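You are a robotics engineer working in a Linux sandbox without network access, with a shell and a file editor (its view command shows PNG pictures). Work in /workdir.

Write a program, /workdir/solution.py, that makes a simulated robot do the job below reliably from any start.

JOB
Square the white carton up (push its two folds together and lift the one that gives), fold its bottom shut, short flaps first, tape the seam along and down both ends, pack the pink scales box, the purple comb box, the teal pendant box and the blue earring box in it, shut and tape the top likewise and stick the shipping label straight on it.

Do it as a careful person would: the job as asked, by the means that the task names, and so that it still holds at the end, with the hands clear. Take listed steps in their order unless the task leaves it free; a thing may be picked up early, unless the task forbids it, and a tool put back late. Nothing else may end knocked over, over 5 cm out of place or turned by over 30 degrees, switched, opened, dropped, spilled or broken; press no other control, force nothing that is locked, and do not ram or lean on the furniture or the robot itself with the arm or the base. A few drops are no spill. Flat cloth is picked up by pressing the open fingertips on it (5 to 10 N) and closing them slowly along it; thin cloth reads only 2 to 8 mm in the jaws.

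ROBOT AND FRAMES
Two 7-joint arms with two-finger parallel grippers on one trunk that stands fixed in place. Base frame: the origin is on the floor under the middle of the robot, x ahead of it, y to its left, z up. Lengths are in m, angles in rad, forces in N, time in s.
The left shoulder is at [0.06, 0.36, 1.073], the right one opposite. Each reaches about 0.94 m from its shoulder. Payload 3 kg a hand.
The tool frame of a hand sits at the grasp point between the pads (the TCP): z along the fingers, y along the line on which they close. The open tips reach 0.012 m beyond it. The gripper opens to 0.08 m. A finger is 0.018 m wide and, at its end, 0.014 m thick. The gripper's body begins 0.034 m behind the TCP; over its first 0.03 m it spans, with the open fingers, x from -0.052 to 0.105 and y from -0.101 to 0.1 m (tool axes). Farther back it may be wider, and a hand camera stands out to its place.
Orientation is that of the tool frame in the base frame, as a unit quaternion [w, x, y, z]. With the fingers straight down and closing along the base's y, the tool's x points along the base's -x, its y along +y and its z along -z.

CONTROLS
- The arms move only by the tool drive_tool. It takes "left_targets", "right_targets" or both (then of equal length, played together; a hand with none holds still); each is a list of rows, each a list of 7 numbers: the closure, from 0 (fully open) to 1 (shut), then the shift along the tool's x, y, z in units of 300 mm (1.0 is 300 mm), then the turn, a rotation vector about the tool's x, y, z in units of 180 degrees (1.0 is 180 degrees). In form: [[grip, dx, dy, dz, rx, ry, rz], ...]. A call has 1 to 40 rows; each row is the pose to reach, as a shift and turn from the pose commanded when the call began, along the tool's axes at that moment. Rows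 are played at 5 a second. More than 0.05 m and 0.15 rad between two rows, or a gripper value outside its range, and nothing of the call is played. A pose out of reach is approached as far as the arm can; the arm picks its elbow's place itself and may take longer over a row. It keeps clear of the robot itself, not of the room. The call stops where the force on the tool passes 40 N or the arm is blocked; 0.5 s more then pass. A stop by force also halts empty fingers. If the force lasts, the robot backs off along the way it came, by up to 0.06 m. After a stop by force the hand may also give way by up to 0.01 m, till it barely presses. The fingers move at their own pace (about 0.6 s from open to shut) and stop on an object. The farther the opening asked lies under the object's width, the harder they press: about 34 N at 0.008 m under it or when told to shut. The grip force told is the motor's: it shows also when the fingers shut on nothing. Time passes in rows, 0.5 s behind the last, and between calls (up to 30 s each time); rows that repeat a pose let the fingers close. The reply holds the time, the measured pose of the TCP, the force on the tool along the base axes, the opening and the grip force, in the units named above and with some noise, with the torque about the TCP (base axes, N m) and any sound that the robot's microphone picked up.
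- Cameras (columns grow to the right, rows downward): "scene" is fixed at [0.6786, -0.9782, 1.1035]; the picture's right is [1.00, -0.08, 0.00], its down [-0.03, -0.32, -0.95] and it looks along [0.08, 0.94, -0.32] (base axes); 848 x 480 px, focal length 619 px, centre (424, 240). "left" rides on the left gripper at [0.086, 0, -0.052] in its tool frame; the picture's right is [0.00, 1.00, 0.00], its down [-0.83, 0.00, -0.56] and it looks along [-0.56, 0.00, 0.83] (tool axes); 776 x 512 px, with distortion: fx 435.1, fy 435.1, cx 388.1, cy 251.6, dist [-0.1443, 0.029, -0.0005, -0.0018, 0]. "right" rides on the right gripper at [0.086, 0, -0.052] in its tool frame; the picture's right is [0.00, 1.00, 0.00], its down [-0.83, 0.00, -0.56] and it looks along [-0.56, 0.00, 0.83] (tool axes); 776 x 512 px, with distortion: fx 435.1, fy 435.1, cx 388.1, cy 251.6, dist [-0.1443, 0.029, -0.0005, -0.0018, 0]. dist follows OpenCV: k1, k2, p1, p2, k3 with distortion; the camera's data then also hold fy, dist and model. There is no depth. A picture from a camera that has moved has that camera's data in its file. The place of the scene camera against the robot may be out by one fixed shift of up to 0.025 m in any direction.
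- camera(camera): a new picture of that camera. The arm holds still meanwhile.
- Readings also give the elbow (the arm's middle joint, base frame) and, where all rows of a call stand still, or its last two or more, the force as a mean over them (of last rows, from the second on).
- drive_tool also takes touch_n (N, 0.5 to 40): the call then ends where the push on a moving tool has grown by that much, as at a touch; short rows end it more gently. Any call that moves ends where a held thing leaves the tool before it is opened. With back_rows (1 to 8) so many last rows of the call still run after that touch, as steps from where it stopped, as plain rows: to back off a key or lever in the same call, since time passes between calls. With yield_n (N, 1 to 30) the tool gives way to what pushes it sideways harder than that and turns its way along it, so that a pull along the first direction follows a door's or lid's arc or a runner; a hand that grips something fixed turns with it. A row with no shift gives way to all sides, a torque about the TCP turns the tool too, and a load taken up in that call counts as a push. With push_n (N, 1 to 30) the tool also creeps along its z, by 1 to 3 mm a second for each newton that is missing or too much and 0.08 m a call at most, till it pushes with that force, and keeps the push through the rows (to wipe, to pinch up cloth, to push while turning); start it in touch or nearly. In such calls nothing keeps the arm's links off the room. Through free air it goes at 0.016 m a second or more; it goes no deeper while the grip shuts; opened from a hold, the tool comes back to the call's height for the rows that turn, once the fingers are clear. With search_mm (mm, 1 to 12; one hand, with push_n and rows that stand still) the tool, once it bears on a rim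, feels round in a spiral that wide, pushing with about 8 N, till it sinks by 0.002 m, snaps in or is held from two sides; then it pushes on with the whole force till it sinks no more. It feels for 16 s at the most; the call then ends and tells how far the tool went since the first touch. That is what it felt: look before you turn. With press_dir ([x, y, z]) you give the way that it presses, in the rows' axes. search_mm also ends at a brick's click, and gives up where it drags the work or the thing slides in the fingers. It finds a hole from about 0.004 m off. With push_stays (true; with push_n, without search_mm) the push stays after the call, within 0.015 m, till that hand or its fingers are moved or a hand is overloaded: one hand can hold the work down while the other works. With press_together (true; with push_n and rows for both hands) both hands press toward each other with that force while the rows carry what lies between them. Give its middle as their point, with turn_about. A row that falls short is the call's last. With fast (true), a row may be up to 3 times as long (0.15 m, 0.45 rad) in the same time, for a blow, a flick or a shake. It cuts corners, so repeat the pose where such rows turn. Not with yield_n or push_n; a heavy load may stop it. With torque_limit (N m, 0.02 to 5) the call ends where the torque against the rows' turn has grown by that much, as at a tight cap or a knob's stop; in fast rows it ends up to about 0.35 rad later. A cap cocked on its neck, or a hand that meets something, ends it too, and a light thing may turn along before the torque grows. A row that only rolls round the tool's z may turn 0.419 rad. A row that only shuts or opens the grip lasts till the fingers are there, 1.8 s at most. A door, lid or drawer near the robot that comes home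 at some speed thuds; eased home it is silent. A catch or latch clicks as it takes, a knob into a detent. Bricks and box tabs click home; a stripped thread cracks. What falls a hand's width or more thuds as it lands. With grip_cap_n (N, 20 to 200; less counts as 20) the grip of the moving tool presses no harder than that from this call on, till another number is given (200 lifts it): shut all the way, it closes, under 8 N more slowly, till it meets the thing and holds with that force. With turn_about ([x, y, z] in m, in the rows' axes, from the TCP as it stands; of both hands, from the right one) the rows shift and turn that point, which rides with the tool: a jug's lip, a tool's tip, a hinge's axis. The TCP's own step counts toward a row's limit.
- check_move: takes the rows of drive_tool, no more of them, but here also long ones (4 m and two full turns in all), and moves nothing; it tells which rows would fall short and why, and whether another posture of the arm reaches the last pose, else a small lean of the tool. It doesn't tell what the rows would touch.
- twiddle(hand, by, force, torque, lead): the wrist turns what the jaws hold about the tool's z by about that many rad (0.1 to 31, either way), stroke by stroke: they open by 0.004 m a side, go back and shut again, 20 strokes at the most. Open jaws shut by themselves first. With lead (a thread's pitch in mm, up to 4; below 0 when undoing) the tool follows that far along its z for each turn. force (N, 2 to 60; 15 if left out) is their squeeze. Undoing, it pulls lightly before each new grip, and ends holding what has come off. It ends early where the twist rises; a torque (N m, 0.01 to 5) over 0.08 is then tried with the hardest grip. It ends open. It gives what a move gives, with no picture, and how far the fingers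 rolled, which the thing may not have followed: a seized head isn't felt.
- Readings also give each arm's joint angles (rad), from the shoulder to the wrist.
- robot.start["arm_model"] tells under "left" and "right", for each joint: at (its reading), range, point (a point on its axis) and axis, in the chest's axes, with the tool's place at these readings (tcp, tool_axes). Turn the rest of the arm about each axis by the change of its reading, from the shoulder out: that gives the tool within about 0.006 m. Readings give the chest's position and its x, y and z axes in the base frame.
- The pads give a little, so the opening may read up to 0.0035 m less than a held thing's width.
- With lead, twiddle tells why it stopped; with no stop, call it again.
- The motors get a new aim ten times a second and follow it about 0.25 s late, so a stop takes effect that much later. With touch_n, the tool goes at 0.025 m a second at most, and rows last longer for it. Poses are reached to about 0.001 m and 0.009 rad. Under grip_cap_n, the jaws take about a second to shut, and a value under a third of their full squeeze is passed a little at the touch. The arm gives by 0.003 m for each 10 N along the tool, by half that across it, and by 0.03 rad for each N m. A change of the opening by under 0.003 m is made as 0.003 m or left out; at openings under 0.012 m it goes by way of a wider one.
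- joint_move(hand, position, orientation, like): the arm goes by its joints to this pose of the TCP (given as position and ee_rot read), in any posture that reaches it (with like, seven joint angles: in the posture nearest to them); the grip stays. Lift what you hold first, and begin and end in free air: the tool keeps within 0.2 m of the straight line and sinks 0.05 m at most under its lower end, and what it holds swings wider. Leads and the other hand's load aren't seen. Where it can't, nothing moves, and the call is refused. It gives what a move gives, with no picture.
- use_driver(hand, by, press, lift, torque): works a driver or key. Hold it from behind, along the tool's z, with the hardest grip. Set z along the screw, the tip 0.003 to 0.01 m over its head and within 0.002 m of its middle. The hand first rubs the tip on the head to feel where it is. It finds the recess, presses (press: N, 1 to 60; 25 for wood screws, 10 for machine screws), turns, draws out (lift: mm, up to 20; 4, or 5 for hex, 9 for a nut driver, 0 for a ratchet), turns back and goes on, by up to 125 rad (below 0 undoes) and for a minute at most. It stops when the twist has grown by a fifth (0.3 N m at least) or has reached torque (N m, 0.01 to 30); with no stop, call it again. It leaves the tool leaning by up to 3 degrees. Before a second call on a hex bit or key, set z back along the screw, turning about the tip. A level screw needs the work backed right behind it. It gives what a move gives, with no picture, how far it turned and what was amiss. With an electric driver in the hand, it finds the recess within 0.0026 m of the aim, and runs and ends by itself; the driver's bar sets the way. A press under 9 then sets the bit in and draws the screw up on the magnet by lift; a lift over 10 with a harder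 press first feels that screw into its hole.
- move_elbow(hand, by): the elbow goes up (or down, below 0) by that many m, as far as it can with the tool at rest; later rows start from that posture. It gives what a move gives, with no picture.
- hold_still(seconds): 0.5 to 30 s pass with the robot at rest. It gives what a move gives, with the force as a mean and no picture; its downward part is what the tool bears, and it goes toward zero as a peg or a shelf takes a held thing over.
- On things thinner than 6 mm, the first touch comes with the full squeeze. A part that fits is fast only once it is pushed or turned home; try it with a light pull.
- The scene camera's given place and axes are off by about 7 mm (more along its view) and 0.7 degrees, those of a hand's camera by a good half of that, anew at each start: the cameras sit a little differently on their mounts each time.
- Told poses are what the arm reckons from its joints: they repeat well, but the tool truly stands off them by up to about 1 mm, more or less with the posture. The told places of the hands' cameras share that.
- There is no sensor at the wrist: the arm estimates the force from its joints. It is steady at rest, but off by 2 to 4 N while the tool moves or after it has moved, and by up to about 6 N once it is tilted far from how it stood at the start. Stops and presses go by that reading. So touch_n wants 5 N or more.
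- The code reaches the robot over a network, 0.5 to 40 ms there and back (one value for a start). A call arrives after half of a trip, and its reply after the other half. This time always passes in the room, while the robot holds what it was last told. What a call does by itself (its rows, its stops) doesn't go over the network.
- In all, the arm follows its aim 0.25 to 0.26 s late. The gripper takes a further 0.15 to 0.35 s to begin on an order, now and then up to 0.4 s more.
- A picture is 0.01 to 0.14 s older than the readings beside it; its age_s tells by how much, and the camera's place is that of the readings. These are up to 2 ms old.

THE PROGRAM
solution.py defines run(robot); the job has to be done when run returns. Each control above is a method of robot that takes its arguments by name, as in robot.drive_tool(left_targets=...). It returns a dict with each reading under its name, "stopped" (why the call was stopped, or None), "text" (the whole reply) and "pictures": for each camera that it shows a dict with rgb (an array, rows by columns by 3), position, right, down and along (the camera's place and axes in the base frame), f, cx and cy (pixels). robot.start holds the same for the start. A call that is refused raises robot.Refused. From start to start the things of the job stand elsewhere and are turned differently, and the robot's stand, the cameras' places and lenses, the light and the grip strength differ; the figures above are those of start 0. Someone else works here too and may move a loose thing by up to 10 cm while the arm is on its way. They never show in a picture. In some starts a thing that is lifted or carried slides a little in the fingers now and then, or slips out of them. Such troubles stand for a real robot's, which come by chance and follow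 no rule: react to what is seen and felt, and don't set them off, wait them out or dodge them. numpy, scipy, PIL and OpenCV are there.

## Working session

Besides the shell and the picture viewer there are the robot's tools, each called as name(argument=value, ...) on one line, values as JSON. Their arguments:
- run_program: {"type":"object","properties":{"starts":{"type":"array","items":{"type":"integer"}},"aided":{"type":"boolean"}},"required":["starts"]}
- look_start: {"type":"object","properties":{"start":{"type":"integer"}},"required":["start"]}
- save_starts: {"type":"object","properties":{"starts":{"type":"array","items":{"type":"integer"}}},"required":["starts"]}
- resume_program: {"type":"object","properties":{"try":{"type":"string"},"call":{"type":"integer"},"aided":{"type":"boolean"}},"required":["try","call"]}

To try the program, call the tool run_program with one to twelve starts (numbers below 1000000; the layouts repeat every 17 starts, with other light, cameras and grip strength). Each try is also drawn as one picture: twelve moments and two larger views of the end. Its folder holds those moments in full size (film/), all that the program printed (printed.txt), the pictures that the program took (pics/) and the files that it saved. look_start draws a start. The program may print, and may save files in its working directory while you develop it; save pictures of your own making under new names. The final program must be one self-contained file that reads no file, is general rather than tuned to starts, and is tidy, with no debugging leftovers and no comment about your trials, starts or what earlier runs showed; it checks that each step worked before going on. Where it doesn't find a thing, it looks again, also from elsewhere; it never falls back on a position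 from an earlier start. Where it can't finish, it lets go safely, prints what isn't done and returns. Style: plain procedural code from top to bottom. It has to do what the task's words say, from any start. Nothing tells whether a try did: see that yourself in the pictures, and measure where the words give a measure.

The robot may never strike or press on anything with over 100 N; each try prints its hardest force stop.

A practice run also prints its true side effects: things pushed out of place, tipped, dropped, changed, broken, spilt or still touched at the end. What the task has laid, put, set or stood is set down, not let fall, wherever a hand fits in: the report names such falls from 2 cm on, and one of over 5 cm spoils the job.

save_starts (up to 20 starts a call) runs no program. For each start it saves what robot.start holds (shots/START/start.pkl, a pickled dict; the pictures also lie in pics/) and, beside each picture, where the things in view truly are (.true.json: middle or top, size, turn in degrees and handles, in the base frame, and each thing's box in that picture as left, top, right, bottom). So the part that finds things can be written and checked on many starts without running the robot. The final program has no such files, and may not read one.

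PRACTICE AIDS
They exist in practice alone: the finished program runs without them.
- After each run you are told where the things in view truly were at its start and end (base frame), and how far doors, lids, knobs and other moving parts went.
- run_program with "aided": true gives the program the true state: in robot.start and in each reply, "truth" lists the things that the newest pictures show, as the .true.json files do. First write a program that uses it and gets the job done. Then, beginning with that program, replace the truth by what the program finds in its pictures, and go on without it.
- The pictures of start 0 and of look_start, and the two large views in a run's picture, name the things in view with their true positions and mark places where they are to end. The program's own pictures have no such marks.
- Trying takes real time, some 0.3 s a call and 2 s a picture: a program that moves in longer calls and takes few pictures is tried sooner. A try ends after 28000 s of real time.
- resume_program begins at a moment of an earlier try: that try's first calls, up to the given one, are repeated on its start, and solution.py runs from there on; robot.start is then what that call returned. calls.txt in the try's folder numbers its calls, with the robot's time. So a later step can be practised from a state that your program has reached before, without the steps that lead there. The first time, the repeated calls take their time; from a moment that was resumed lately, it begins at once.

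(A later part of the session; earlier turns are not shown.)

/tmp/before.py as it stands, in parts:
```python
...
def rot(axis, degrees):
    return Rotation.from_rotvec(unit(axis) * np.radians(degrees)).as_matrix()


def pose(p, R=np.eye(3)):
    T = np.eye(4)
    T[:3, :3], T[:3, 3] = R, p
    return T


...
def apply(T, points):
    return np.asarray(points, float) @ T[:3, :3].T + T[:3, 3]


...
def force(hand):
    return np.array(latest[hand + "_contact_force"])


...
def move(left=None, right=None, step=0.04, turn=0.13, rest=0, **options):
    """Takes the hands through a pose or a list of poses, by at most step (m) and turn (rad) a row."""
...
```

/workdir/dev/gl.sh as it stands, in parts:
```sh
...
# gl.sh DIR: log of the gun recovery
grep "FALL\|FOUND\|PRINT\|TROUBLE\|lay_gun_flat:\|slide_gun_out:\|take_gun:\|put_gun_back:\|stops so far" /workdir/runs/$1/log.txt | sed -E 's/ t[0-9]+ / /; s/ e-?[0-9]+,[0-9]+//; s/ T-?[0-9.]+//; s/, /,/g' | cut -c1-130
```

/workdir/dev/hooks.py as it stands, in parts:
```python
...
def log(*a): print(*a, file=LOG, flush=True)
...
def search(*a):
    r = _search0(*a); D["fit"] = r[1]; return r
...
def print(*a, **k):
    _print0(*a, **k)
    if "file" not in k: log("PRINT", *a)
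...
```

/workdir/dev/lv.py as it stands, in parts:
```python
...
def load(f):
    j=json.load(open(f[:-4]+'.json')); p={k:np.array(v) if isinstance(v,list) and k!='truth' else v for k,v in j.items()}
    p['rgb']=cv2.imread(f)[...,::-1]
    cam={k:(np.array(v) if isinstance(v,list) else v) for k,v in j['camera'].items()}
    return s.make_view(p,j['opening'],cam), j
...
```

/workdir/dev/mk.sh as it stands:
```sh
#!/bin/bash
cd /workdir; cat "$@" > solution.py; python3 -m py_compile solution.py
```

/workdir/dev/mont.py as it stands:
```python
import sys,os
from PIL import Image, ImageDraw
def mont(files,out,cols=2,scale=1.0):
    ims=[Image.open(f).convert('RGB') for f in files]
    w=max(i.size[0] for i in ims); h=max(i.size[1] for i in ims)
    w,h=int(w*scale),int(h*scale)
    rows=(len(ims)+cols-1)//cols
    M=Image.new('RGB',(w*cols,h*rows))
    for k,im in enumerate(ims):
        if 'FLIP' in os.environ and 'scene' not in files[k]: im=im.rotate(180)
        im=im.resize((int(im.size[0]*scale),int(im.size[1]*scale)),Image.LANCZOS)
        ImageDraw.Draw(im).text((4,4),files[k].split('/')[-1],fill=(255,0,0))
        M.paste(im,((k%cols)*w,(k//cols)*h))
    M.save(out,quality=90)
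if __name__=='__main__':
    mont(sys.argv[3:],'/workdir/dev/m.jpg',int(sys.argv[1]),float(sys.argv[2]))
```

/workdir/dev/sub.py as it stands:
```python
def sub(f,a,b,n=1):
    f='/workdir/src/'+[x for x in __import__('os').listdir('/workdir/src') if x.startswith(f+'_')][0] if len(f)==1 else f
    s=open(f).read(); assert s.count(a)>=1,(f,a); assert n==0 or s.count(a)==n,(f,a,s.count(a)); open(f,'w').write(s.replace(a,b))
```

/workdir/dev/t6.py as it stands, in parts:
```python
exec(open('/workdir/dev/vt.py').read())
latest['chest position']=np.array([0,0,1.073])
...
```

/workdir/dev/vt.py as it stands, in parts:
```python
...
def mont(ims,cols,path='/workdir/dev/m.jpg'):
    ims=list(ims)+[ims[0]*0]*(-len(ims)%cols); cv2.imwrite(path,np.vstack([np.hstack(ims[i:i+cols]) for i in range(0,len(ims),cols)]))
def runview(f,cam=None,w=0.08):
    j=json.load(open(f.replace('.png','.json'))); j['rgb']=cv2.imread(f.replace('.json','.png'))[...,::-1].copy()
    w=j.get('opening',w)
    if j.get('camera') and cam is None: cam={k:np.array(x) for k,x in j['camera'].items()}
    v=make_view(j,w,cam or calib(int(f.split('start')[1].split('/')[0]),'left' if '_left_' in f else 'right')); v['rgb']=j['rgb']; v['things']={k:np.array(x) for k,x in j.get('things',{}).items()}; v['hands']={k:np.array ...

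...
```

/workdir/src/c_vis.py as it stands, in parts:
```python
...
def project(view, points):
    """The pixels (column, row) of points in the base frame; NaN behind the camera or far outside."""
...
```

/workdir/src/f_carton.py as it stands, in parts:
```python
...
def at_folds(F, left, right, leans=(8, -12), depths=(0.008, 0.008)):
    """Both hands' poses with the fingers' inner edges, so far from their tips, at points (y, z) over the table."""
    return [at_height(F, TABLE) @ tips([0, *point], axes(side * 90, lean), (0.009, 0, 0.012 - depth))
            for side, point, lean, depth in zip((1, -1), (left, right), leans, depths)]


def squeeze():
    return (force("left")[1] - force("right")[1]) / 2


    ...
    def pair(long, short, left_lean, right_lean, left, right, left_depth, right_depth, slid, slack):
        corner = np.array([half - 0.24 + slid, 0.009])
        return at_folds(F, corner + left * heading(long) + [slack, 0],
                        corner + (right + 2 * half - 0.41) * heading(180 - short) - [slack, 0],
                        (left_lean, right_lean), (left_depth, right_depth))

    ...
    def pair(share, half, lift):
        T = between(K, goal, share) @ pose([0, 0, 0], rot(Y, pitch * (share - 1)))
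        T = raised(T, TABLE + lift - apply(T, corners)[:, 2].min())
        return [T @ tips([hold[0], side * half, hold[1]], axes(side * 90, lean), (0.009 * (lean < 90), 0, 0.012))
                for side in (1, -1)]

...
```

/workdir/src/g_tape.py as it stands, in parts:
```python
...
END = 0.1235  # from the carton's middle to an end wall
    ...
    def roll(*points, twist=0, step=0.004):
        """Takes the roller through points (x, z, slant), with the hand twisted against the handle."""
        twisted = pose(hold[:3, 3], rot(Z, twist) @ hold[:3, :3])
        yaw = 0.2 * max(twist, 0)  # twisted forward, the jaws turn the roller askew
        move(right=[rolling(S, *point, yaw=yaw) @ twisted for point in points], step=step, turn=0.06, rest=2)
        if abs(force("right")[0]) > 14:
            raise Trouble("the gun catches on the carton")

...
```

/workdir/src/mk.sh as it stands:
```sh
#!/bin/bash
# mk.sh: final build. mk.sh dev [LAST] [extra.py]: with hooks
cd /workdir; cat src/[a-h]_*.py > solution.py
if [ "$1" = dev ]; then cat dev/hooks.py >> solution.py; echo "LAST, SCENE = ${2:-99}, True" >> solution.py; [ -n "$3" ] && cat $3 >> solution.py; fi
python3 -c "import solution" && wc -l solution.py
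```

```bash
cd /workdir && PYTHONPATH=dev python3 - <<'E'
from sub import sub
sub('f','''    move(*pair(0, 0.096, 0), step=0.008, rest=2)
    for half in np.arange(0.087, 0.08, -0.001):
        move(*pair(0, half, 0.003), step=0.002, rest=2)
        if squeeze() > 8:
''','''    move(*pair(0, 0.096, 0), step=0.008, rest=2)
    before = squeeze()
    for half in np.arange(0.087, 0.0785, -0.001):
        move(*pair(0, half, 0.003), step=0.002, rest=2)
        if squeeze() > before + 7:
''')
sub('f','''                for half in np.arange(0.209, 0.194, -0.002):
                    move(*at_folds(F, (half, 0.01), (-half, 0.01)), rest=2)
                    if squeeze() > 7:
''','''                before = squeeze()
                for half in np.arange(0.209, 0.194, -0.002):
                    move(*at_folds(F, (half, 0.01), (-half, 0.01)), rest=2)
                    if squeeze() > before + 7:
''')
sub('g','''        if abs(force("right")[0]) > 14:
''','''        if abs(force("right")[0] - idle) > 14:
''')
sub('g','''    roll((END + 0.022, -0.05, -6), step=0.02)
''','''    idle = force("right")[0]
    roll((END + 0.022, -0.05, -6), step=0.02)
''')
E
python3 - <<'E'
import glob,re
import numpy as np
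def parse(l):
    m=re.findall(r'([lr])\[([-\d, ]+)\] F\[([-\d, ]+)\]',l)
    return {h:(np.array(eval(p)),np.array(eval(f))) for h,p,f in m}
out=[];o2=[]
for d in sorted(glob.glob('/workdir/runs/08[4-9]_*')+glob.glob('/workdir/runs/09[0-3]_*')+glob.glob('/workdir/runs/10[02]_*')):
    try: L=[l for l in open(d+'/log.txt') if re.match(r'\d+ t',l)]
    except: continue
    idle=None; mx=0
    for l in L:
        w=l.split()[2]
        if 'bring_gun' in w: idle=parse(l)['r'][1][0]; 
        elif '/roll:' in w and idle is not None: mx=max(mx,abs(parse(l)['r'][1][0]-idle))
    out.append((int(mx),d[14:]))
    seq=[]
    for l in L+['0 t0 x:0']:
        w=l.split()[2]
        if re.search(r'press_folds:\d+$',w): seq.append(parse(l))
        elif len(seq)>2:
            sq=[float(p['l'][1][1]-p['r'][1][1])/2 for p in seq]; o2.append(sq[1:]); seq=[]
print(sorted(out)[-14:])
print(sorted(o2)[:5],sorted(o2)[-5:])
E
```

```text
[(9, '086_start48'), (9, '087_start51'), (9, '087_start52'), (9, '090_start37'), (9, '092_start37'), (9, '100_start59'), (9, '102_start63'), (9, '102_start68'), (9, '102_start71'), (10, '087_start45'), (10, '090_start44'), (10, '093_start3'), (10, '100_start61'), (15, '087_start47')]
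[[-3.0, -2.5, 0.0, 1.5, 2.0, 2.5, 6.0, 9.0], [-2.0, 0.5, 1.5, 0.0, 4.0, 7.0], [-1.5, -1.0, -0.5, 1.5, 4.0, 7.5], [-1.0, -0.5, -0.5, 1.5, 4.5, 9.0], [-1.0, 1.0, 0.5, 1.5, 6.0, 7.5]] [[1.5, 1.5, 1.5, 2.0, 4.5, 8.5], [1.5, 1.5, 2.5, 3.5, 7.0, 11.5], [1.5, 2.0, 1.5, 3.5, 6.5, 10.5], [1.5, 2.5, 3.0, 4.5, 8.0], [2.0, 1.5, 1.0, 3.5, 7.5]]
```

```bash
cd /workdir && PYTHONPATH=dev python3 - <<'E'
from sub import sub
sub('f','''                before = squeeze()
                for half in np.arange(0.209, 0.194, -0.002):
                    move(*at_folds(F, (half, 0.01), (-half, 0.01)), rest=2)
                    if squeeze() > before + 7:
''','''                for half in np.arange(0.209, 0.194, -0.002):
                    move(*at_folds(F, (half, 0.01), (-half, 0.01)), rest=2)
                    if squeeze() > 7:
''')
E
src/mk.sh dev
```

```text
1498 solution.py
```

run_program(starts=[15,43,8,47,73,74], aided=true)

```text
start 15: the program ran to its end; ended at 1070 s after 494 calls; force stops 0; side effects: none; picture: runs/103_start15/film.png
truly, at the start (base frame, m): white carton middle [0.741, -0.165, 0.742], turned -83.0 degrees; pink scales box middle [0.603, 0.039, 0.756], turned -85.0 degrees; white carton inside top [0.697, -0.171, 0.828], turned -83.0 degrees; purple comb box middle [0.676, 0.067, 0.752], turned -91.0 degrees; teal pendant box middle [0.603, 0.249, 0.754], turned 89.0 degrees; blue earring box middle [0.698, 0.208, 0.755], turned 18.0 degrees; shipping label middle [0.845, 0.082, 0.815], turned -101.0 degrees; white carton back bottom flap middle [0.669, -0.346, 0.752], turned to 0.0 degrees (shut 90.0, open 0.0); white carton right bottom flap middle [0.678, -0.38, 0.745], turned to -0.0 degrees (shut 90.0, open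 0.0); white carton back wall middle [0.762, -0.334, 0.752], turned to 178.0 degrees (shut 90.0, open 0.0); white carton front bottom flap middle [0.648, -0.177, 0.742], turned to 0.0 degrees (shut 90.0, open 0.0); white carton right wall middle [0.767, -0.369, 0.745], turned to 2.0 degrees (shut 90.0, open 0.0); white carton left bottom flap middle [0.648, -0.142, 0.749], turned to 0.0 degrees (shut 90.0, open 0.0); white carton left wall middle [0.737, -0.131, 0.749], turned to 2.0 degrees (shut 90.0, open 0.0); label feeder middle [0.87, 0.078, 0.777], turned -101.0 degrees; white carton back top flap middle [0.856, -0.322, 0.752], turned to 0.0 degrees (shut 90.0, open 0.0)
truly, at the end (base frame, m): white carton middle [0.643, -0.05, 0.792], turned 1.0 degrees; shipping label middle [0.647, -0.09, 0.845], turned -89.0 degrees; white carton back top flap middle [0.641, -0.18, 0.843], turned to 90.0 degrees (shut 90.0, open 0.0); white carton back wall middle [0.642, -0.223, 0.792], turned to 88.5 degrees (shut 90.0, open 0.0); teal tape gun middle [0.801, -0.516, 0.769], turned 5.0 degrees; white carton front top flap middle [0.644, -0.093, 0.843], turned to 90.3 degrees (shut 90.0, open 0.0); white carton left top flap middle [0.564, -0.139, 0.837], turned to 93.5 degrees (shut 90.0, open 0.0); label feeder middle [0.87, 0.078, 0.777], turned -101.0 degrees; white carton right top flap middle [0.721, -0.134, 0.837], turned to 93.0 degrees (shut 90.0, open 0.0)
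truly, parts that move: white carton back bottom flap turns from 90 (shut) to 0 (open) degrees: 0 at the start, 0 to 90 on the way, 90 at the end; white carton right bottom flap turns from 90 (shut) to 0 (open) degrees: -0 at the start, -0 to 156.3 on the way, 89.7 at the end; white carton back wall turns from 90 (shut) to 0 (open) degrees: 178 at the start, 45 to 178 on the way, 88.5 at the end; white carton front bottom flap turns from 90 (shut) to 0 (open) degrees: 0 at the start, 0 to 90 on the way, 90 at the end; white carton right wall turns from 90 (shut) to 0 (open) degrees: 2 at the start, 2 to 135 on the way, 91.5 at the end; white carton left bottom flap turns from 90 (shut) to 0 (open) degrees: 0 at the start, 0 to 157.8 on the way, 89.7 at the end; white carton left wall turns from 90 (shut) to 0 (open) degrees: 2 at the start, 2 to 135 on the way, 91.5 at the end; white carton back top flap turns from 90 (shut) to 0 (open) degrees: 0 at the start, 0 to 90.1 on the way, 90 at the end

start 43: the program ran to its end; ended at 995 s after 469 calls; force stops 0; side effects: none; picture: runs/103_start43/film.png
truly, at the start (base frame, m): white carton middle [0.725, -0.065, 0.742], turned -90.0 degrees; pink scales box middle [0.586, 0.123, 0.756], turned 176.0 degrees; white carton inside top [0.68, -0.065, 0.828], turned -90.0 degrees; purple comb box middle [0.718, 0.169, 0.752], turned 80.0 degrees; teal pendant box middle [0.59, 0.364, 0.754], turned -85.0 degrees; blue earring box middle [0.723, 0.354, 0.755], turned 147.0 degrees; shipping label middle [0.83, 0.17, 0.815], turned -90.0 degrees; white carton front bottom flap middle [0.631, -0.065, 0.742], turned to 0.0 degrees (shut 90.0, open 0.0); white carton back bottom flap middle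 [0.631, -0.235, 0.752], turned to 0.0 degrees (shut 90.0, open 0.0); white carton left bottom flap middle [0.635, -0.03, 0.749], turned to 0.0 degrees (shut 90.0, open 0.0); white carton back wall middle [0.725, -0.235, 0.752], turned to 178.0 degrees (shut 90.0, open 0.0); white carton left wall middle [0.725, -0.03, 0.749], turned to 2.0 degrees (shut 90.0, open 0.0); white carton right bottom flap middle [0.635, -0.27, 0.745], turned to -0.0 degrees (shut 90.0, open 0.0); white carton right wall middle [0.725, -0.27, 0.745], turned to 2.0 degrees (shut 90.0, open 0.0); label feeder middle [0.856, 0.17, 0.777], turned -90.0 degrees; white carton front top flap middle [0.819, -0.065, 0.742], turned to 0.0 degrees (shut 90.0, open 0.0)
truly, at the end (base frame, m): white carton middle [0.637, -0.049, 0.792], turned 2.0 degrees; shipping label middle [0.642, -0.094, 0.845], turned -88.0 degrees; teal tape gun middle [0.736, -0.475, 0.769], turned 3.0 degrees; white carton back top flap middle [0.638, -0.18, 0.843], turned to 89.7 degrees (shut 90.0, open 0.0); white carton back wall middle [0.639, -0.223, 0.792], turned to 89.1 degrees (shut 90.0, open 0.0); white carton front top flap middle [0.638, -0.092, 0.843], turned to 89.8 degrees (shut 90.0, open 0.0); label feeder middle [0.856, 0.17, 0.777], turned -90.0 degrees; white carton left top flap middle [0.559, -0.139, 0.837], turned to 93.2 degrees (shut 90.0, open 0.0); white carton right top flap middle [0.717, -0.133, 0.839], turned to 90.8 degrees (shut 90.0, open 0.0); white carton left wall middle [0.516, -0.14, 0.792], turned to 90.9 degrees (shut 90.0, open 0.0)
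truly, parts that move: white carton front bottom flap turns from 90 (shut) to 0 (open) degrees: 0 at the start, 0 to 90 on the way, 90 at the end; white carton back bottom flap turns from 90 (shut) to 0 (open) degrees: 0 at the start, 0 to 90 on the way, 90 at the end; white carton left bottom flap turns from 90 (shut) to 0 (open) degrees: 0 at the start, 0 to 158.1 on the way, 89.7 at the end; white carton back wall turns from 90 (shut) to 0 (open) degrees: 178 at the start, 45 to 178 on the way, 89.1 at the end; white carton left wall turns from 90 (shut) to 0 (open) degrees: 2 at the start, 2 to 135 on the way, 90.9 at the end; white carton right bottom flap turns from 90 (shut) to 0 (open) degrees: -0 at the start, -0 to 157.7 on the way, 89.7 at the end; white carton right wall turns from 90 (shut) to 0 (open) degrees: 2 at the start, 2 to 135 on the way, 90.9 at the end; white carton front top flap turns from 90 (shut) to 0 (open) degrees: 0 at the start, 0 to 89.9 on the way, 89.8 at the end

start 8: the program ran to its end; ended at 870 s after 385 calls; force stops 0; side effects: parcel back top is still touched; parcel front top is still touched; picture: runs/103_start8/film.png
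truly, at the start (base frame, m): white carton middle [0.718, -0.184, 0.742], turned -95.0 degrees; pink scales box middle [0.653, 0.148, 0.756], turned -100.0 degrees; white carton inside top [0.673, -0.18, 0.828], turned -95.0 degrees; purple comb box middle [0.625, 0.032, 0.752], turned 15.0 degrees; teal pendant box middle [0.729, 0.29, 0.754], turned 44.0 degrees; blue earring box middle [0.768, 0.16, 0.755], turned -94.0 degrees; shipping label middle [0.75, 0.044, 0.815], turned -97.0 degrees; label feeder middle [0.775, 0.041, 0.777], turned -97.0 degrees; white carton left bottom flap middle [0.631, -0.141, 0.749], turned to 0.0 degrees (shut 90.0, open 0.0); white carton front bottom flap middle [0.624, -0.175, 0.742], turned to 0.0 degrees (shut 90.0, open 0.0); white carton back bottom flap middle [0.609, -0.345, 0.752], turned to 0.0 degrees (shut 90.0, open 0.0); white carton right bottom flap middle [0.61, -0.38, 0.745], turned to -0.0 degrees (shut 90.0, open 0.0); white carton left wall middle [0.721, -0.149, 0.749], turned to 2.0 degrees (shut 90.0, open 0.0); white carton back wall middle [0.703, -0.353, 0.752], turned to 178.0 degrees (shut 90.0, open 0.0); white carton right wall middle [0.7, -0.388, 0.745], turned to 2.0 degrees (shut 90.0, open 0.0)
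truly, at the end (base frame, m): teal pendant box middle [0.644, -0.175, 0.815], turned 92.0 degrees; shipping label middle [0.75, 0.044, 0.815], turned -97.0 degrees; white carton left top flap middle [0.564, -0.142, 0.838], turned to 91.4 degrees (shut 90.0, open 0.0); white carton back top flap middle [0.64, -0.183, 0.846], turned to 86.0 degrees (shut 90.0, open 0.0); white carton front top flap middle [0.644, -0.095, 0.846], turned to 86.5 degrees (shut 90.0, open 0.0); white carton left wall middle [0.521, -0.142, 0.792], turned to 92.0 degrees (shut 90.0, open 0.0); white carton back wall middle [0.642, -0.226, 0.792], turned to 88.0 degrees (shut 90.0, open 0.0); white carton right top flap middle [0.721, -0.135, 0.836], turned to 94.0 degrees (shut 90.0, open 0.0); white carton right wall middle [0.764, -0.136, 0.792], turned to 92.0 degrees (shut 90.0, open 0.0); teal tape gun middle [0.812, -0.582, 0.767], turned -155.0 degrees; label feeder middle [0.775, 0.041, 0.777], turned -97.0 degrees
truly, parts that move: white carton left bottom flap turns from 90 (shut) to 0 (open) degrees: 0 at the start, 0 to 159.3 on the way, 89.9 at the end; white carton front bottom flap turns from 90 (shut) to 0 (open) degrees: 0 at the start, 0 to 90.3 on the way, 90.1 at the end; white carton back bottom flap turns from 90 (shut) to 0 (open) degrees: 0 at the start, -0.1 to 90.3 on the way, 90.1 at the end; white carton right bottom flap turns from 90 (shut) to 0 (open) degrees: -0 at the start, -0 to 155.8 on the way, 89.9 at the end; white carton left wall turns from 90 (shut) to 0 (open) degrees: 2 at the start, 2 to 135 on the way, 92 at the end; white carton back wall turns from 90 (shut) to 0 (open) degrees: 178 at the start, 45 to 178 on the way, 88 at the end; white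 carton right wall turns from 90 (shut) to 0 (open) degrees: 2 at the start, 2 to 135 on the way, 92 at the end; white carton right top flap turns from 90 (shut) to 0 (open) degrees: -0 at the start, -0 to 161.6 on the way, 94 at the end
The tape gun is not back yet, because a held thing slipped out of the fingers.
The tape gun is not free yet, because the hand cannot get at the tape gun.
The tape gun is not free yet, because the hand cannot get at the tape gun.
The tape gun is not free yet, because the hand cannot get at the tape gun.
The tape gun is not free yet, because the hand cannot get at the tape gun.
The tape gun is not free yet, because the hand cannot get at the tape gun.
The tape gun is not free yet, because the hand cannot get at the tape gun.
The tape gun is left where it fell.
TROUBLE tape the top the tape gun has fallen where the hand cannot take it

start 47: the program ran to its end; ended at 1527 s after 703 calls; force stops 0; side effects: parcel back top is still touched; parcel front top is still touched; picture: runs/103_start47/film.png
truly, at the start (base frame, m): white carton middle [0.725, -0.165, 0.742], turned -90.0 degrees; pink scales box middle [0.59, 0.014, 0.756], turned 118.0 degrees; white carton inside top [0.68, -0.165, 0.828], turned -90.0 degrees; purple comb box middle [0.746, 0.038, 0.752], turned 99.0 degrees; teal pendant box middle [0.628, 0.268, 0.754], turned -136.0 degrees; blue earring box middle [0.609, 0.157, 0.755], turned -46.0 degrees; shipping label middle [0.83, 0.07, 0.815], turned -90.0 degrees; white carton back bottom flap middle [0.631, -0.335, 0.752], turned to 0.0 degrees (shut 90.0, open 0.0); white carton front bottom flap middle [0.631, -0.165, 0.742], turned to 0.0 degrees (shut 90.0, open 0.0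); white carton left bottom flap middle [0.635, -0.13, 0.749], turned to 0.0 degrees (shut 90.0, open 0.0); white carton right bottom flap middle [0.635, -0.37, 0.745], turned to -0.0 degrees (shut 90.0, open 0.0); white carton back wall middle [0.725, -0.335, 0.752], turned to 178.0 degrees (shut 90.0, open 0.0); white carton left wall middle [0.725, -0.13, 0.749], turned to 2.0 degrees (shut 90.0, open 0.0); white carton right wall middle [0.725, -0.37, 0.745], turned to 2.0 degrees (shut 90.0, open 0.0); white carton back top flap middle [0.819, -0.335, 0.752], turned to 0.0 degrees (shut 90.0, open 0.0); white carton front top flap middle [0.819, -0.165, 0.742], turned to 0.0 degrees (shut 90.0, open 0.0)
truly, at the end (base frame, m): shipping label middle [0.83, 0.07, 0.815], turned -90.0 degrees; white carton left top flap middle [0.566, -0.14, 0.838], turned to 90.9 degrees (shut 90.0, open 0.0); white carton back top flap middle [0.642, -0.182, 0.846], turned to 86.3 degrees (shut 90.0, open 0.0); white carton front top flap middle [0.648, -0.095, 0.845], turned to 86.9 degrees (shut 90.0, open 0.0); white carton left wall middle [0.523, -0.139, 0.792], turned to 91.8 degrees (shut 90.0, open 0.0); white carton back wall middle [0.642, -0.225, 0.792], turned to 88.2 degrees (shut 90.0, open 0.0); white carton back bottom flap middle [0.642, -0.182, 0.742], turned to 90.0 degrees (shut 90.0, open 0.0); white carton right top flap middle [0.724, -0.137, 0.837], turned to 93.0 degrees (shut 90.0, open 0.0); white carton right wall middle [0.767, -0.139, 0.792], turned to 91.8 degrees (shut 90.0, open 0.0); teal tape gun middle [0.806, -0.356, 0.789], turned -106.0 degrees; label feeder middle [0.856, 0.07, 0.777], turned -90.0 degrees
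truly, parts that move: white carton back bottom flap turns from 90 (shut) to 0 (open) degrees: 0 at the start, 0 to 90.1 on the way, 90 at the end; white carton front bottom flap turns from 90 (shut) to 0 (open) degrees: 0 at the start, 0 to 90.3 on the way, 90 at the end; white carton left bottom flap turns from 90 (shut) to 0 (open) degrees: 0 at the start, 0 to 161.1 on the way, 89.7 at the end; white carton right bottom flap turns from 90 (shut) to 0 (open) degrees: -0 at the start, -0 to 153.2 on the way, 89.7 at the end; white carton back wall turns from 90 (shut) to 0 (open) degrees: 178 at the start, 45 to 178 on the way, 88.2 at the end; white carton left wall turns from 90 (shut) to 0 (open) degrees: 2 at the start, 2 to 135 on the way, 91.8 at the end; white carton right wall turns from 90 (shut) to 0 (open) degrees: 2 at the start, 2 to 135 on the way, 91.8 at the end; white carton back top flap turns from 90 (shut) to 0 (open) degrees: 0 at the start, 0 to 90.3 on the way, 86.3 at the end
Laying the gun down, because the gun has slid in the fingers.
The tape gun is not back yet, because a held thing slipped out of the fingers.
The tape gun is not free yet, because the hand cannot get at the tape gun.
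The tape gun is not free yet, because the hand cannot get at the tape gun.
The tape gun is not free yet, because the hand cannot get at the tape gun.
The tape gun is not free yet, because the hand cannot get at the tape gun.
The tape gun is not free yet, because the hand cannot get at the tape gun.
The tape gun is not free yet, because the hand cannot get at the tape gun.
The tape gun is left where it fell.
TROUBLE tape the top the tape gun has fallen where the hand cannot take it

start 73: the program ran to its end; ended at 1127 s after 520 calls; force stops 0; side effects: none; picture: runs/103_start73/film.png
truly, at the start (base frame, m): white carton middle [0.673, -0.078, 0.742], turned -73.0 degrees; pink scales box middle [0.608, 0.122, 0.756], turned -85.0 degrees; white carton inside top [0.63, -0.091, 0.828], turned -73.0 degrees; purple comb box middle [0.728, 0.158, 0.752], turned 64.0 degrees; teal pendant box middle [0.655, 0.281, 0.754], turned -78.0 degrees; blue earring box middle [0.829, 0.331, 0.755], turned 131.0 degrees; shipping label middle [0.876, 0.142, 0.815], turned -112.0 degrees; white carton back bottom flap middle [0.632, -0.268, 0.752], turned to 0.0 degrees (shut 90.0, open 0.0); white carton front bottom flap middle [0.583, -0.106, 0.742], turned to 0.0 degrees (shut 90.0, open 0.0); white carton left bottom flap middle [0.576, -0.071, 0.749], turned to 0.0 degrees (shut 90.0, open 0.0); white carton right bottom flap middle [0.646, -0.301, 0.745], turned to -0.0 degrees (shut 90.0, open 0.0); white carton back wall middle [0.722, -0.241, 0.752], turned to 178.0 degrees (shut 90.0, open 0.0); white carton left wall middle [0.662, -0.045, 0.749], turned to 2.0 degrees (shut 90.0, open 0.0); white carton right wall middle [0.732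, -0.275, 0.745], turned to 2.0 degrees (shut 90.0, open 0.0); white carton back top flap middle [0.812, -0.214, 0.752], turned to 0.0 degrees (shut 90.0, open 0.0); white carton front top flap middle [0.762, -0.051, 0.742], turned to 0.0 degrees (shut 90.0, open 0.0)
truly, at the end (base frame, m): white carton middle [0.638, -0.053, 0.793], turned 1.0 degrees; shipping label middle [0.647, -0.097, 0.846], turned -89.0 degrees; white carton back top flap middle [0.645, -0.184, 0.844], turned to 89.4 degrees (shut 90.0, open 0.0); teal tape gun middle [0.777, -0.514, 0.769], turned -13.0 degrees; white carton back wall middle [0.646, -0.227, 0.792], turned to 91.0 degrees (shut 90.0, open 0.0); white carton front top flap middle [0.64, -0.097, 0.844], turned to 89.5 degrees (shut 90.0, open 0.0); white carton left top flap middle [0.563, -0.141, 0.839], turned to 90.6 degrees (shut 90.0, open 0.0); white carton right top flap middle [0.721, -0.139, 0.838], turned to 91.1 degrees (shut 90.0, open 0.0); white carton left wall middle [0.52, -0.143, 0.793], turned to 89.0 degrees (shut 90.0, open 0.0)
truly, parts that move: white carton back bottom flap turns from 90 (shut) to 0 (open) degrees: 0 at the start, 0 to 90.3 on the way, 89.9 at the end; white carton front bottom flap turns from 90 (shut) to 0 (open) degrees: 0 at the start, 0 to 89.9 on the way, 89.9 at the end; white carton left bottom flap turns from 90 (shut) to 0 (open) degrees: 0 at the start, 0 to 163.9 on the way, 89.7 at the end; white carton right bottom flap turns from 90 (shut) to 0 (open) degrees: -0 at the start, -0 to 151.2 on the way, 89.7 at the end; white carton back wall turns from 90 (shut) to 0 (open) degrees: 178 at the start, 45 to 178 on the way, 91 at the end; white carton left wall turns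 from 90 (shut) to 0 (open) degrees: 2 at the start, 2 to 135 on the way, 89 at the end; white carton right wall turns from 90 (shut) to 0 (open) degrees: 2 at the start, 2 to 135 on the way, 89 at the end; white carton back top flap turns from 90 (shut) to 0 (open) degrees: 0 at the start, -0.3 to 89.4 on the way, 89.4 at the end
Laying the gun down, because a held thing slipped out of the fingers.

start 74: the program ran to its end; ended at 1067 s after 493 calls; force stops 0; side effects: none; picture: runs/103_start74/film.png
truly, at the start (base frame, m): white carton middle [0.716, -0.161, 0.742], turned -72.0 degrees; pink scales box middle [0.587, 0.134, 0.756], turned -123.0 degrees; white carton inside top [0.673, -0.175, 0.828], turned -72.0 degrees; purple comb box middle [0.715, 0.101, 0.752], turned -136.0 degrees; teal pendant box middle [0.576, 0.246, 0.754], turned 39.0 degrees; blue earring box middle [0.77, 0.283, 0.755], turned 155.0 degrees; shipping label middle [0.85, 0.099, 0.815], turned -79.0 degrees; white carton front bottom flap middle [0.626, -0.191, 0.742], turned to 0.0 degrees (shut 90.0, open 0.0); white carton left bottom flap middle [0.619, -0.156, 0.749], turned to 0.0 degrees (shut 90.0, open 0.0); white carton back bottom flap middle [0.68, -0.352, 0.752], turned to 0.0 degrees (shut 90.0, open 0.0); white carton left wall middle [0.704, -0.128, 0.749], turned to 2.0 degrees (shut 90.0, open 0.0); white carton back wall middle [0.769, -0.322, 0.752], turned to 178.0 degrees (shut 90.0, open 0.0); white carton right bottom flap middle [0.695, -0.384, 0.745], turned to -0.0 degrees (shut 90.0, open 0.0); white carton right wall middle [0.78, -0.356, 0.745], turned to 2.0 degrees (shut 90.0, open 0.0); white carton left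 top flap middle [0.79, -0.099, 0.749], turned to 0.0 degrees (shut 90.0, open 0.0); white carton front top flap middle [0.805, -0.132, 0.742], turned to 0.0 degrees (shut 90.0, open 0.0)
truly, at the end (base frame, m): white carton middle [0.638, -0.048, 0.793], turned 2.0 degrees; shipping label middle [0.642, -0.092, 0.845], turned -88.0 degrees; teal tape gun middle [0.746, -0.555, 0.769], turned 14.0 degrees; white carton back top flap middle [0.637, -0.179, 0.843], turned to 90.1 degrees (shut 90.0, open 0.0); white carton back wall middle [0.638, -0.222, 0.792], turned to 88.0 degrees (shut 90.0, open 0.0); white carton front top flap middle [0.64, -0.092, 0.843], turned to 90.3 degrees (shut 90.0, open 0.0); white carton left top flap middle [0.56, -0.139, 0.839], turned to 90.3 degrees (shut 90.0, open 0.0); label feeder middle [0.876, 0.104, 0.777], turned -79.0 degrees; white carton right top flap middle [0.717, -0.131, 0.837], turned to 92.6 degrees (shut 90.0, open 0.0); white carton left wall middle [0.516, -0.139, 0.793], turned to 92.0 degrees (shut 90.0, open 0.0)
truly, parts that move: white carton front bottom flap turns from 90 (shut) to 0 (open) degrees: 0 at the start, 0 to 89.9 on the way, 89.9 at the end; white carton left bottom flap turns from 90 (shut) to 0 (open) degrees: 0 at the start, 0 to 160.6 on the way, 89.7 at the end; white carton back bottom flap turns from 90 (shut) to 0 (open) degrees: 0 at the start, 0 to 89.9 on the way, 89.9 at the end; white carton left wall turns from 90 (shut) to 0 (open) degrees: 2 at the start, 2 to 135 on the way, 92 at the end; white carton back wall turns from 90 (shut) to 0 (open) degrees: 178 at the start, 45 to 178 on the way, 88 at the end; white carton right bottom flap turns from 90 (shut) to 0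 (open) degrees: -0 at the start, -0 to 152.1 on the way, 89.7 at the end; white carton right wall turns from 90 (shut) to 0 (open) degrees: 2 at the start, 2 to 135 on the way, 92 at the end; white carton left top flap turns from 90 (shut) to 0 (open) degrees: 0 at the start, 0 to 156.4 on the way, 90.3 at the end
```

```bash
cd /workdir; for s in 8 47; do grep -B3 -A2 "left the tool" runs/103_start$s/log.txt | sed -E 's/ t[0-9]+ / /; s/ e-?[0-9]+,[0-9]+//; s/, /,/g' | cut -c1-170; grep FOUND runs/103_start$s/log.txt | head -2; done; python3 dev/mont.py 2 0.75 runs/103_start8/v*scene_trouble.png $(ls runs/103_start8/v*find_fallen_gun.png | head -1) runs/103_start47/v*scene_trouble.png $(ls runs/103_start47/v*find_fallen_gun.png | head -1)
```

```text
     = gun[.438 -.142 1.024] y-1.0 t91
     = C[.639 -.053 .876] y-180.0 Bb=90 fb=90 lw=92 rb=91
   pic v020_right_see_grasp
165 return_gun/withdraw_gun:1085 r[744,-470,960] F[1,2,0] T0.25 w0.0 stopped in row 19 (right hand): the held thing left the tool; the commanded pose is now the measured 
PRINT The tape gun is not back yet,because a held thing slipped out of the fingers.
166 return_gun/grip:169 r[744,-470,960] F[1,1,0] T0.24 w0.0
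FOUND [ 0.807 -0.548  0.79 ] yaw -177 pitch -20 up 0 None
FOUND [ 0.815 -0.552  0.79 ] yaw -173 pitch -20 up 0 None
638 return_gun/withdraw_gun:1085 r[744,-470,996] F[-1,-1,-6] T0.29 w21.7
     = gun[.76 -.455 .909] y-90.0 t82
   pic v098_right_see_grasp
640 return_gun/withdraw_gun:1086 r[739,-430,945] F[-1,-1,-1] T0.16 w0.0 stopped in row 14 (right hand): the held thing left the tool; the commanded pose is now the measur
     = C[.648 -.052 .792] y0.0 Bb=90 Bt=85 ft=85 lt=91 lw=92 rb=90 rt=93; gun[.806 -.356 .789] y-106.0 t90
PRINT The tape gun is not back yet,because a held thing slipped out of the fingers.
FOUND [ 0.8   -0.362  0.79 ] yaw -105 pitch -20 up 0 ([0.806, -0.356, 0.789], -106.0)
FOUND [ 0.799 -0.362  0.79 ] yaw -106 pitch -20 up 0 ([0.806, -0.356, 0.789], -106.0)
```

View /workdir/dev/m.jpg

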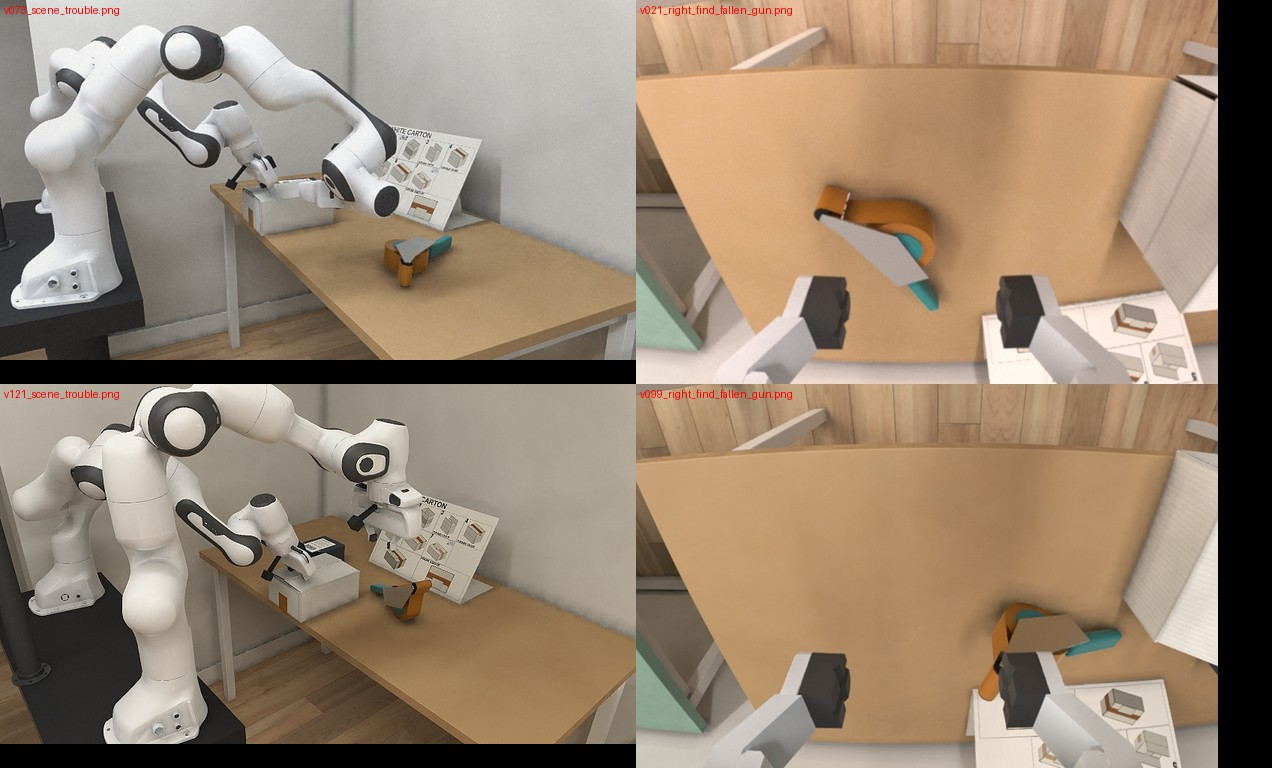

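```bash
cd /workdir && cat dev/vt.py | head -30; ls runs/103_start8/v*find_fallen* | tr '\n' ' '; python3 - <<'E'
import json,glob
for f in sorted(glob.glob('/workdir/runs/103_start8/v*.json')):
    for t in json.load(open(f)).get('truth') or []:
        if 'gun' in t['name'] and int(f.split('/v')[-1][:3])>20: print(f[-34:],t['centre'],t['yaw'],t['tilt'],t.get('handles'))
E
```

```text
import sys,pickle,json,glob,time; sys.path.insert(0,'/workdir/dev')
for f in ('a_geo','b_move','c_vis','d_things','e_boxes','f_carton','g_tape'): exec(open('/workdir/src/%s.py'%f).read())
import os; os.chdir('/workdir')
from col import truthof
np.set_printoptions(suppress=True,precision=4,linewidth=200)
def tool_of(r,h):
    w,x,y,z=r[h+'_ee_rot']; return pose(r[h+'_position'],Rotation.from_quat([x,y,z,w]).as_matrix())
def shot(s,h,cam=None):
    r=pickle.load(open('/workdir/shots/%d/start.pkl'%s,'rb')); p=r['pictures'][h]
    v=make_view(p,r[h+'_grip_width'],cam or calib(s,h)); v['rgb']=p['rgb']; return v
def draw(v,items,scale=1):
    im=cv2.resize(v['rgb'][...,::-1],None,fx=scale,fy=scale,interpolation=cv2.INTER_CUBIC)
    for model,T in items:
        eye=apply(inv(T),v['eye'][:3,3])
        for c,P,a,b in model:
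            rim=(((eye-P)*a).sum(1)>0)!=(((eye-P)*b).sum(1)>0)
            for u,w in zip(*project(v,apply(T,P[rim]))):
                if np.isfinite(u): cv2.circle(im,(int((u+.5)*scale),int((w+.5)*scale)),1,(0,0,255),-1)
    return im
def mont(ims,cols,path='/workdir/dev/m.jpg'):
    ims=list(ims)+[ims[0]*0]*(-len(ims)%cols); cv2.imwrite(path,np.vstack([np.hstack(ims[i:i+cols]) for i in range(0,len(ims),cols)]))
def runview(f,cam=None,w=0.08):
    j=json.load(open(f.replace('.png','.json'))); j['rgb']=cv2.imread(f.replace('.json','.png'))[...,::-1].copy()
    w=j.get('opening',w)
    if j.get('camera') and cam is None: cam={k:np.array(x) for k,x in j['camera'].items()}
    v=make_view(j,w,cam or calib(int(f.split('start')[1].split('/')[0]),'left' if '_left_' in f else 'right')); v['rgb']=j['rgb']; v['things']={k:np.array(x) for k,x in j.get('things',{}).items()}; v['hands']={k:np.array(x) for k,x in j.get('hands',{}).items()}; v['truth']={t['name']:t for t in j.get('truth') or []}; return v

CAL=pickle.load(open('dev/cal.pkl','rb')) if os.path.exists('dev/cal.pkl') else {}
def calib(s,h):
    if (s,h) not in CAL:
runs/103_start8/v021_right_find_fallen_gun.json runs/103_start8/v021_right_find_fallen_gun.png runs/103_start8/v022_right_find_fallen_gun.json runs/103_start8/v022_right_find_fallen_gun.png runs/103_start8/v023_right_find_fallen_gun.json runs/103_start8/v023_right_find_fallen_gun.png runs/103_start8/v024_right_find_fallen_gun.json runs/103_start8/v024_right_find_fallen_gun.png runs/103_start8/v025_right_find_fallen_gun.json runs/103_start8/v025_right_find_fallen_gun.png runs/103_start8/v026_right_find_fallen_gun.json runs/103_start8/v026_right_find_fallen_gun.png runs/103_start8/v027_right_find_fallen_gun.json runs/103_start8/v027_right_find_fallen_gun.png runs/103_start8/v028_right_find_fallen_gun.json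 runs/103_start8/v028_right_find_fallen_gun.png runs/103_start8/v029_right_find_fallen_gun.json runs/103_start8/v029_right_find_fallen_gun.png runs/103_start8/v030_right_find_fallen_gun.json runs/103_start8/v030_right_find_fallen_gun.png runs/103_start8/v031_right_find_fallen_gun.json runs/103_start8/v031_right_find_fallen_gun.png runs/103_start8/v032_right_find_fallen_gun.json runs/103_start8/v032_right_find_fallen_gun.png runs/103_start8/v033_right_find_fallen_gun.json runs/103_start8/v033_right_find_fallen_gun.png runs/103_start8/v034_right_find_fallen_gun.json runs/103_start8/v034_right_find_fallen_gun.png runs/103_start8/v035_right_find_fallen_gun.json runs/103_start8/v035_right_find_fallen_gun.png runs/103_start8/v036_right_find_fallen_gun.json runs/103_start8/v036_right_find_fallen_gun.png runs/103_start8/v037_right_find_fallen_gun.json runs/103_start8/v037_right_find_fallen_gun.png runs/103_start8/v038_right_find_fallen_gun.json runs/103_start8/v038_right_find_fallen_gun.png t8/v021_right_find_fallen_gun.json [0.812, -0.582, 0.767] -155.0 176 [[0.904, -0.557, 0.761]]
t8/v024_right_find_fallen_gun.json [0.812, -0.582, 0.767] -155.0 176 [[0.904, -0.557, 0.761]]
t8/v027_right_find_fallen_gun.json [0.812, -0.582, 0.767] -155.0 176 [[0.904, -0.557, 0.761]]
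t8/v030_right_find_fallen_gun.json [0.812, -0.582, 0.767] -155.0 176 [[0.904, -0.557, 0.761]]
t8/v033_right_find_fallen_gun.json [0.812, -0.582, 0.767] -155.0 176 [[0.904, -0.557, 0.761]]
t8/v036_right_find_fallen_gun.json [0.812, -0.582, 0.767] -155.0 176 [[0.904, -0.557, 0.761]]
tart8/v039_left_locate_carton.json [0.812, -0.582, 0.767] -155.0 176 [[0.904, -0.557, 0.761]]
art8/v040_right_locate_carton.json [0.812, -0.582, 0.767] -155.0 176 [[0.904, -0.557, 0.761]]
3_start8/v041_left_seam_taped.json [0.812, -0.582, 0.767] -155.0 176 [[0.904, -0.557, 0.761]]
s/103_start8/v043_scene_step4.json [0.812, -0.582, 0.767] -155.0 176 [[0.904, -0.557, 0.761]]
tart8/v044_left_locate_carton.json [0.812, -0.582, 0.767] -155.0 176 [[0.904, -0.557, 0.761]]
art8/v045_right_locate_carton.json [0.812, -0.582, 0.767] -155.0 176 [[0.904, -0.557, 0.761]]
tart8/v046_left_locate_carton.json [0.812, -0.582, 0.767] -155.0 176 [[0.904, -0.557, 0.761]]
art8/v047_right_locate_carton.json [0.812, -0.582, 0.767] -155.0 176 [[0.904, -0.557, 0.761]]
s/103_start8/v048_scene_step5.json [0.812, -0.582, 0.767] -155.0 176 [[0.904, -0.557, 0.761]]
tart8/v049_left_locate_carton.json [0.812, -0.582, 0.767] -155.0 176 [[0.904, -0.557, 0.761]]
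art8/v050_right_locate_carton.json [0.812, -0.582, 0.767] -155.0 176 [[0.904, -0.557, 0.761]]
s/103_start8/v051_left_locate.json [0.812, -0.582, 0.767] -155.0 176 [[0.904, -0.557, 0.761]]
s/103_start8/v053_left_locate.json [0.812, -0.582, 0.767] -155.0 176 [[0.904, -0.557, 0.761]]
ns/103_start8/v054_left_hover.json [0.812, -0.582, 0.767] -155.0 176 [[0.904, -0.557, 0.761]]
ns/103_start8/v057_left_hover.json [0.812, -0.582, 0.767] -155.0 176 [[0.904, -0.557, 0.761]]
ns/103_start8/v059_left_hover.json [0.812, -0.582, 0.767] -155.0 176 [[0.904, -0.557, 0.761]]
s/103_start8/v061_left_locate.json [0.812, -0.582, 0.767] -155.0 176 [[0.904, -0.557, 0.761]]
ns/103_start8/v062_left_hover.json [0.812, -0.582, 0.767] -155.0 176 [[0.904, -0.557, 0.761]]
03_start8/v063_left_in_carton.json [0.812, -0.582, 0.767] -155.0 176 [[0.904, -0.557, 0.761]]
s/103_start8/v064_left_locate.json [0.812, -0.582, 0.767] -155.0 176 [[0.904, -0.557, 0.761]]
ns/103_start8/v065_left_hover.json [0.812, -0.582, 0.767] -155.0 176 [[0.904, -0.557, 0.761]]
tart8/v068_left_locate_carton.json [0.812, -0.582, 0.767] -155.0 176 [[0.904, -0.557, 0.761]]
art8/v069_right_locate_carton.json [0.812, -0.582, 0.767] -155.0 176 [[0.904, -0.557, 0.761]]
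s/103_start8/v070_scene_step7.json [0.812, -0.582, 0.767] -155.0 176 [[0.904, -0.557, 0.761]]
tart8/v071_left_locate_carton.json [0.812, -0.582, 0.767] -155.0 176 [[0.904, -0.557, 0.761]]
art8/v072_right_locate_carton.json [0.812, -0.582, 0.767] -155.0 176 [[0.904, -0.557, 0.761]]
103_start8/v073_scene_trouble.json [0.812, -0.582, 0.767] -155.0 176 [[0.904, -0.557, 0.761]]
/103_start8/v074_left_trouble.json [0.812, -0.582, 0.767] -155.0 176 [[0.904, -0.557, 0.761]]
103_start8/v075_right_trouble.json [0.812, -0.582, 0.767] -155.0 176 [[0.904, -0.557, 0.761]]
```

```bash
cd /workdir && cat > dev/up.py <<'E'
exec(open('/workdir/dev/vt.py').read())
G=pose([0.812,-0.582,0.767],rot(Z,-155)@rot(X,176)); ims=[]
for n,z in (('021',-0.029),('022',-0.029)):
    v=runview('runs/103_start8/v%s_right_find_fallen_gun.png'%n)
    xs=np.arange(-0.17,0.17,0.0005); ys=np.arange(0.08,-0.08,-0.0005)
    P=np.stack(np.meshgrid(xs,ys),-1); P=np.concatenate([P,np.full(P.shape[:2]+(1,),z)],-1)
    u,w=project(v,apply(G,P.reshape(-1,3))); u=u.reshape(P.shape[:2]).astype('f4'); w=w.reshape(P.shape[:2]).astype('f4')
    im=cv2.remap(v['rgb'][...,::-1].copy(),u,w,cv2.INTER_LINEAR)
    for x in np.arange(-0.15,0.16,0.05): cv2.line(im,(int((x+.17)/.0005),0),(int((x+.17)/.0005),320),(0,0,0),1); cv2.putText(im,'%d'%round(x*1000),(int((x+.17)/.0005)+2,12),0,.4,(0,0,0))
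    for y in (-.05,0,.05): cv2.line(im,(0,int((.08-y)/.0005)),(680,int((.08-y)/.0005)),(0,0,0),1); cv2.putText(im,'%d'%round(y*1000),(2,int((.08-y)/.0005)-2),0,.4,(0,0,0))
    l=np.dstack([np.nan_to_num(cv2.remap(v[k].astype('f4'),u,w,cv2.INTER_LINEAR))*255 for k in('teal','white','brown')]).astype('u1')
    ims+=[im,l]
mont(ims,2)
E
python3 dev/up.py
```

```text
(no output)
```

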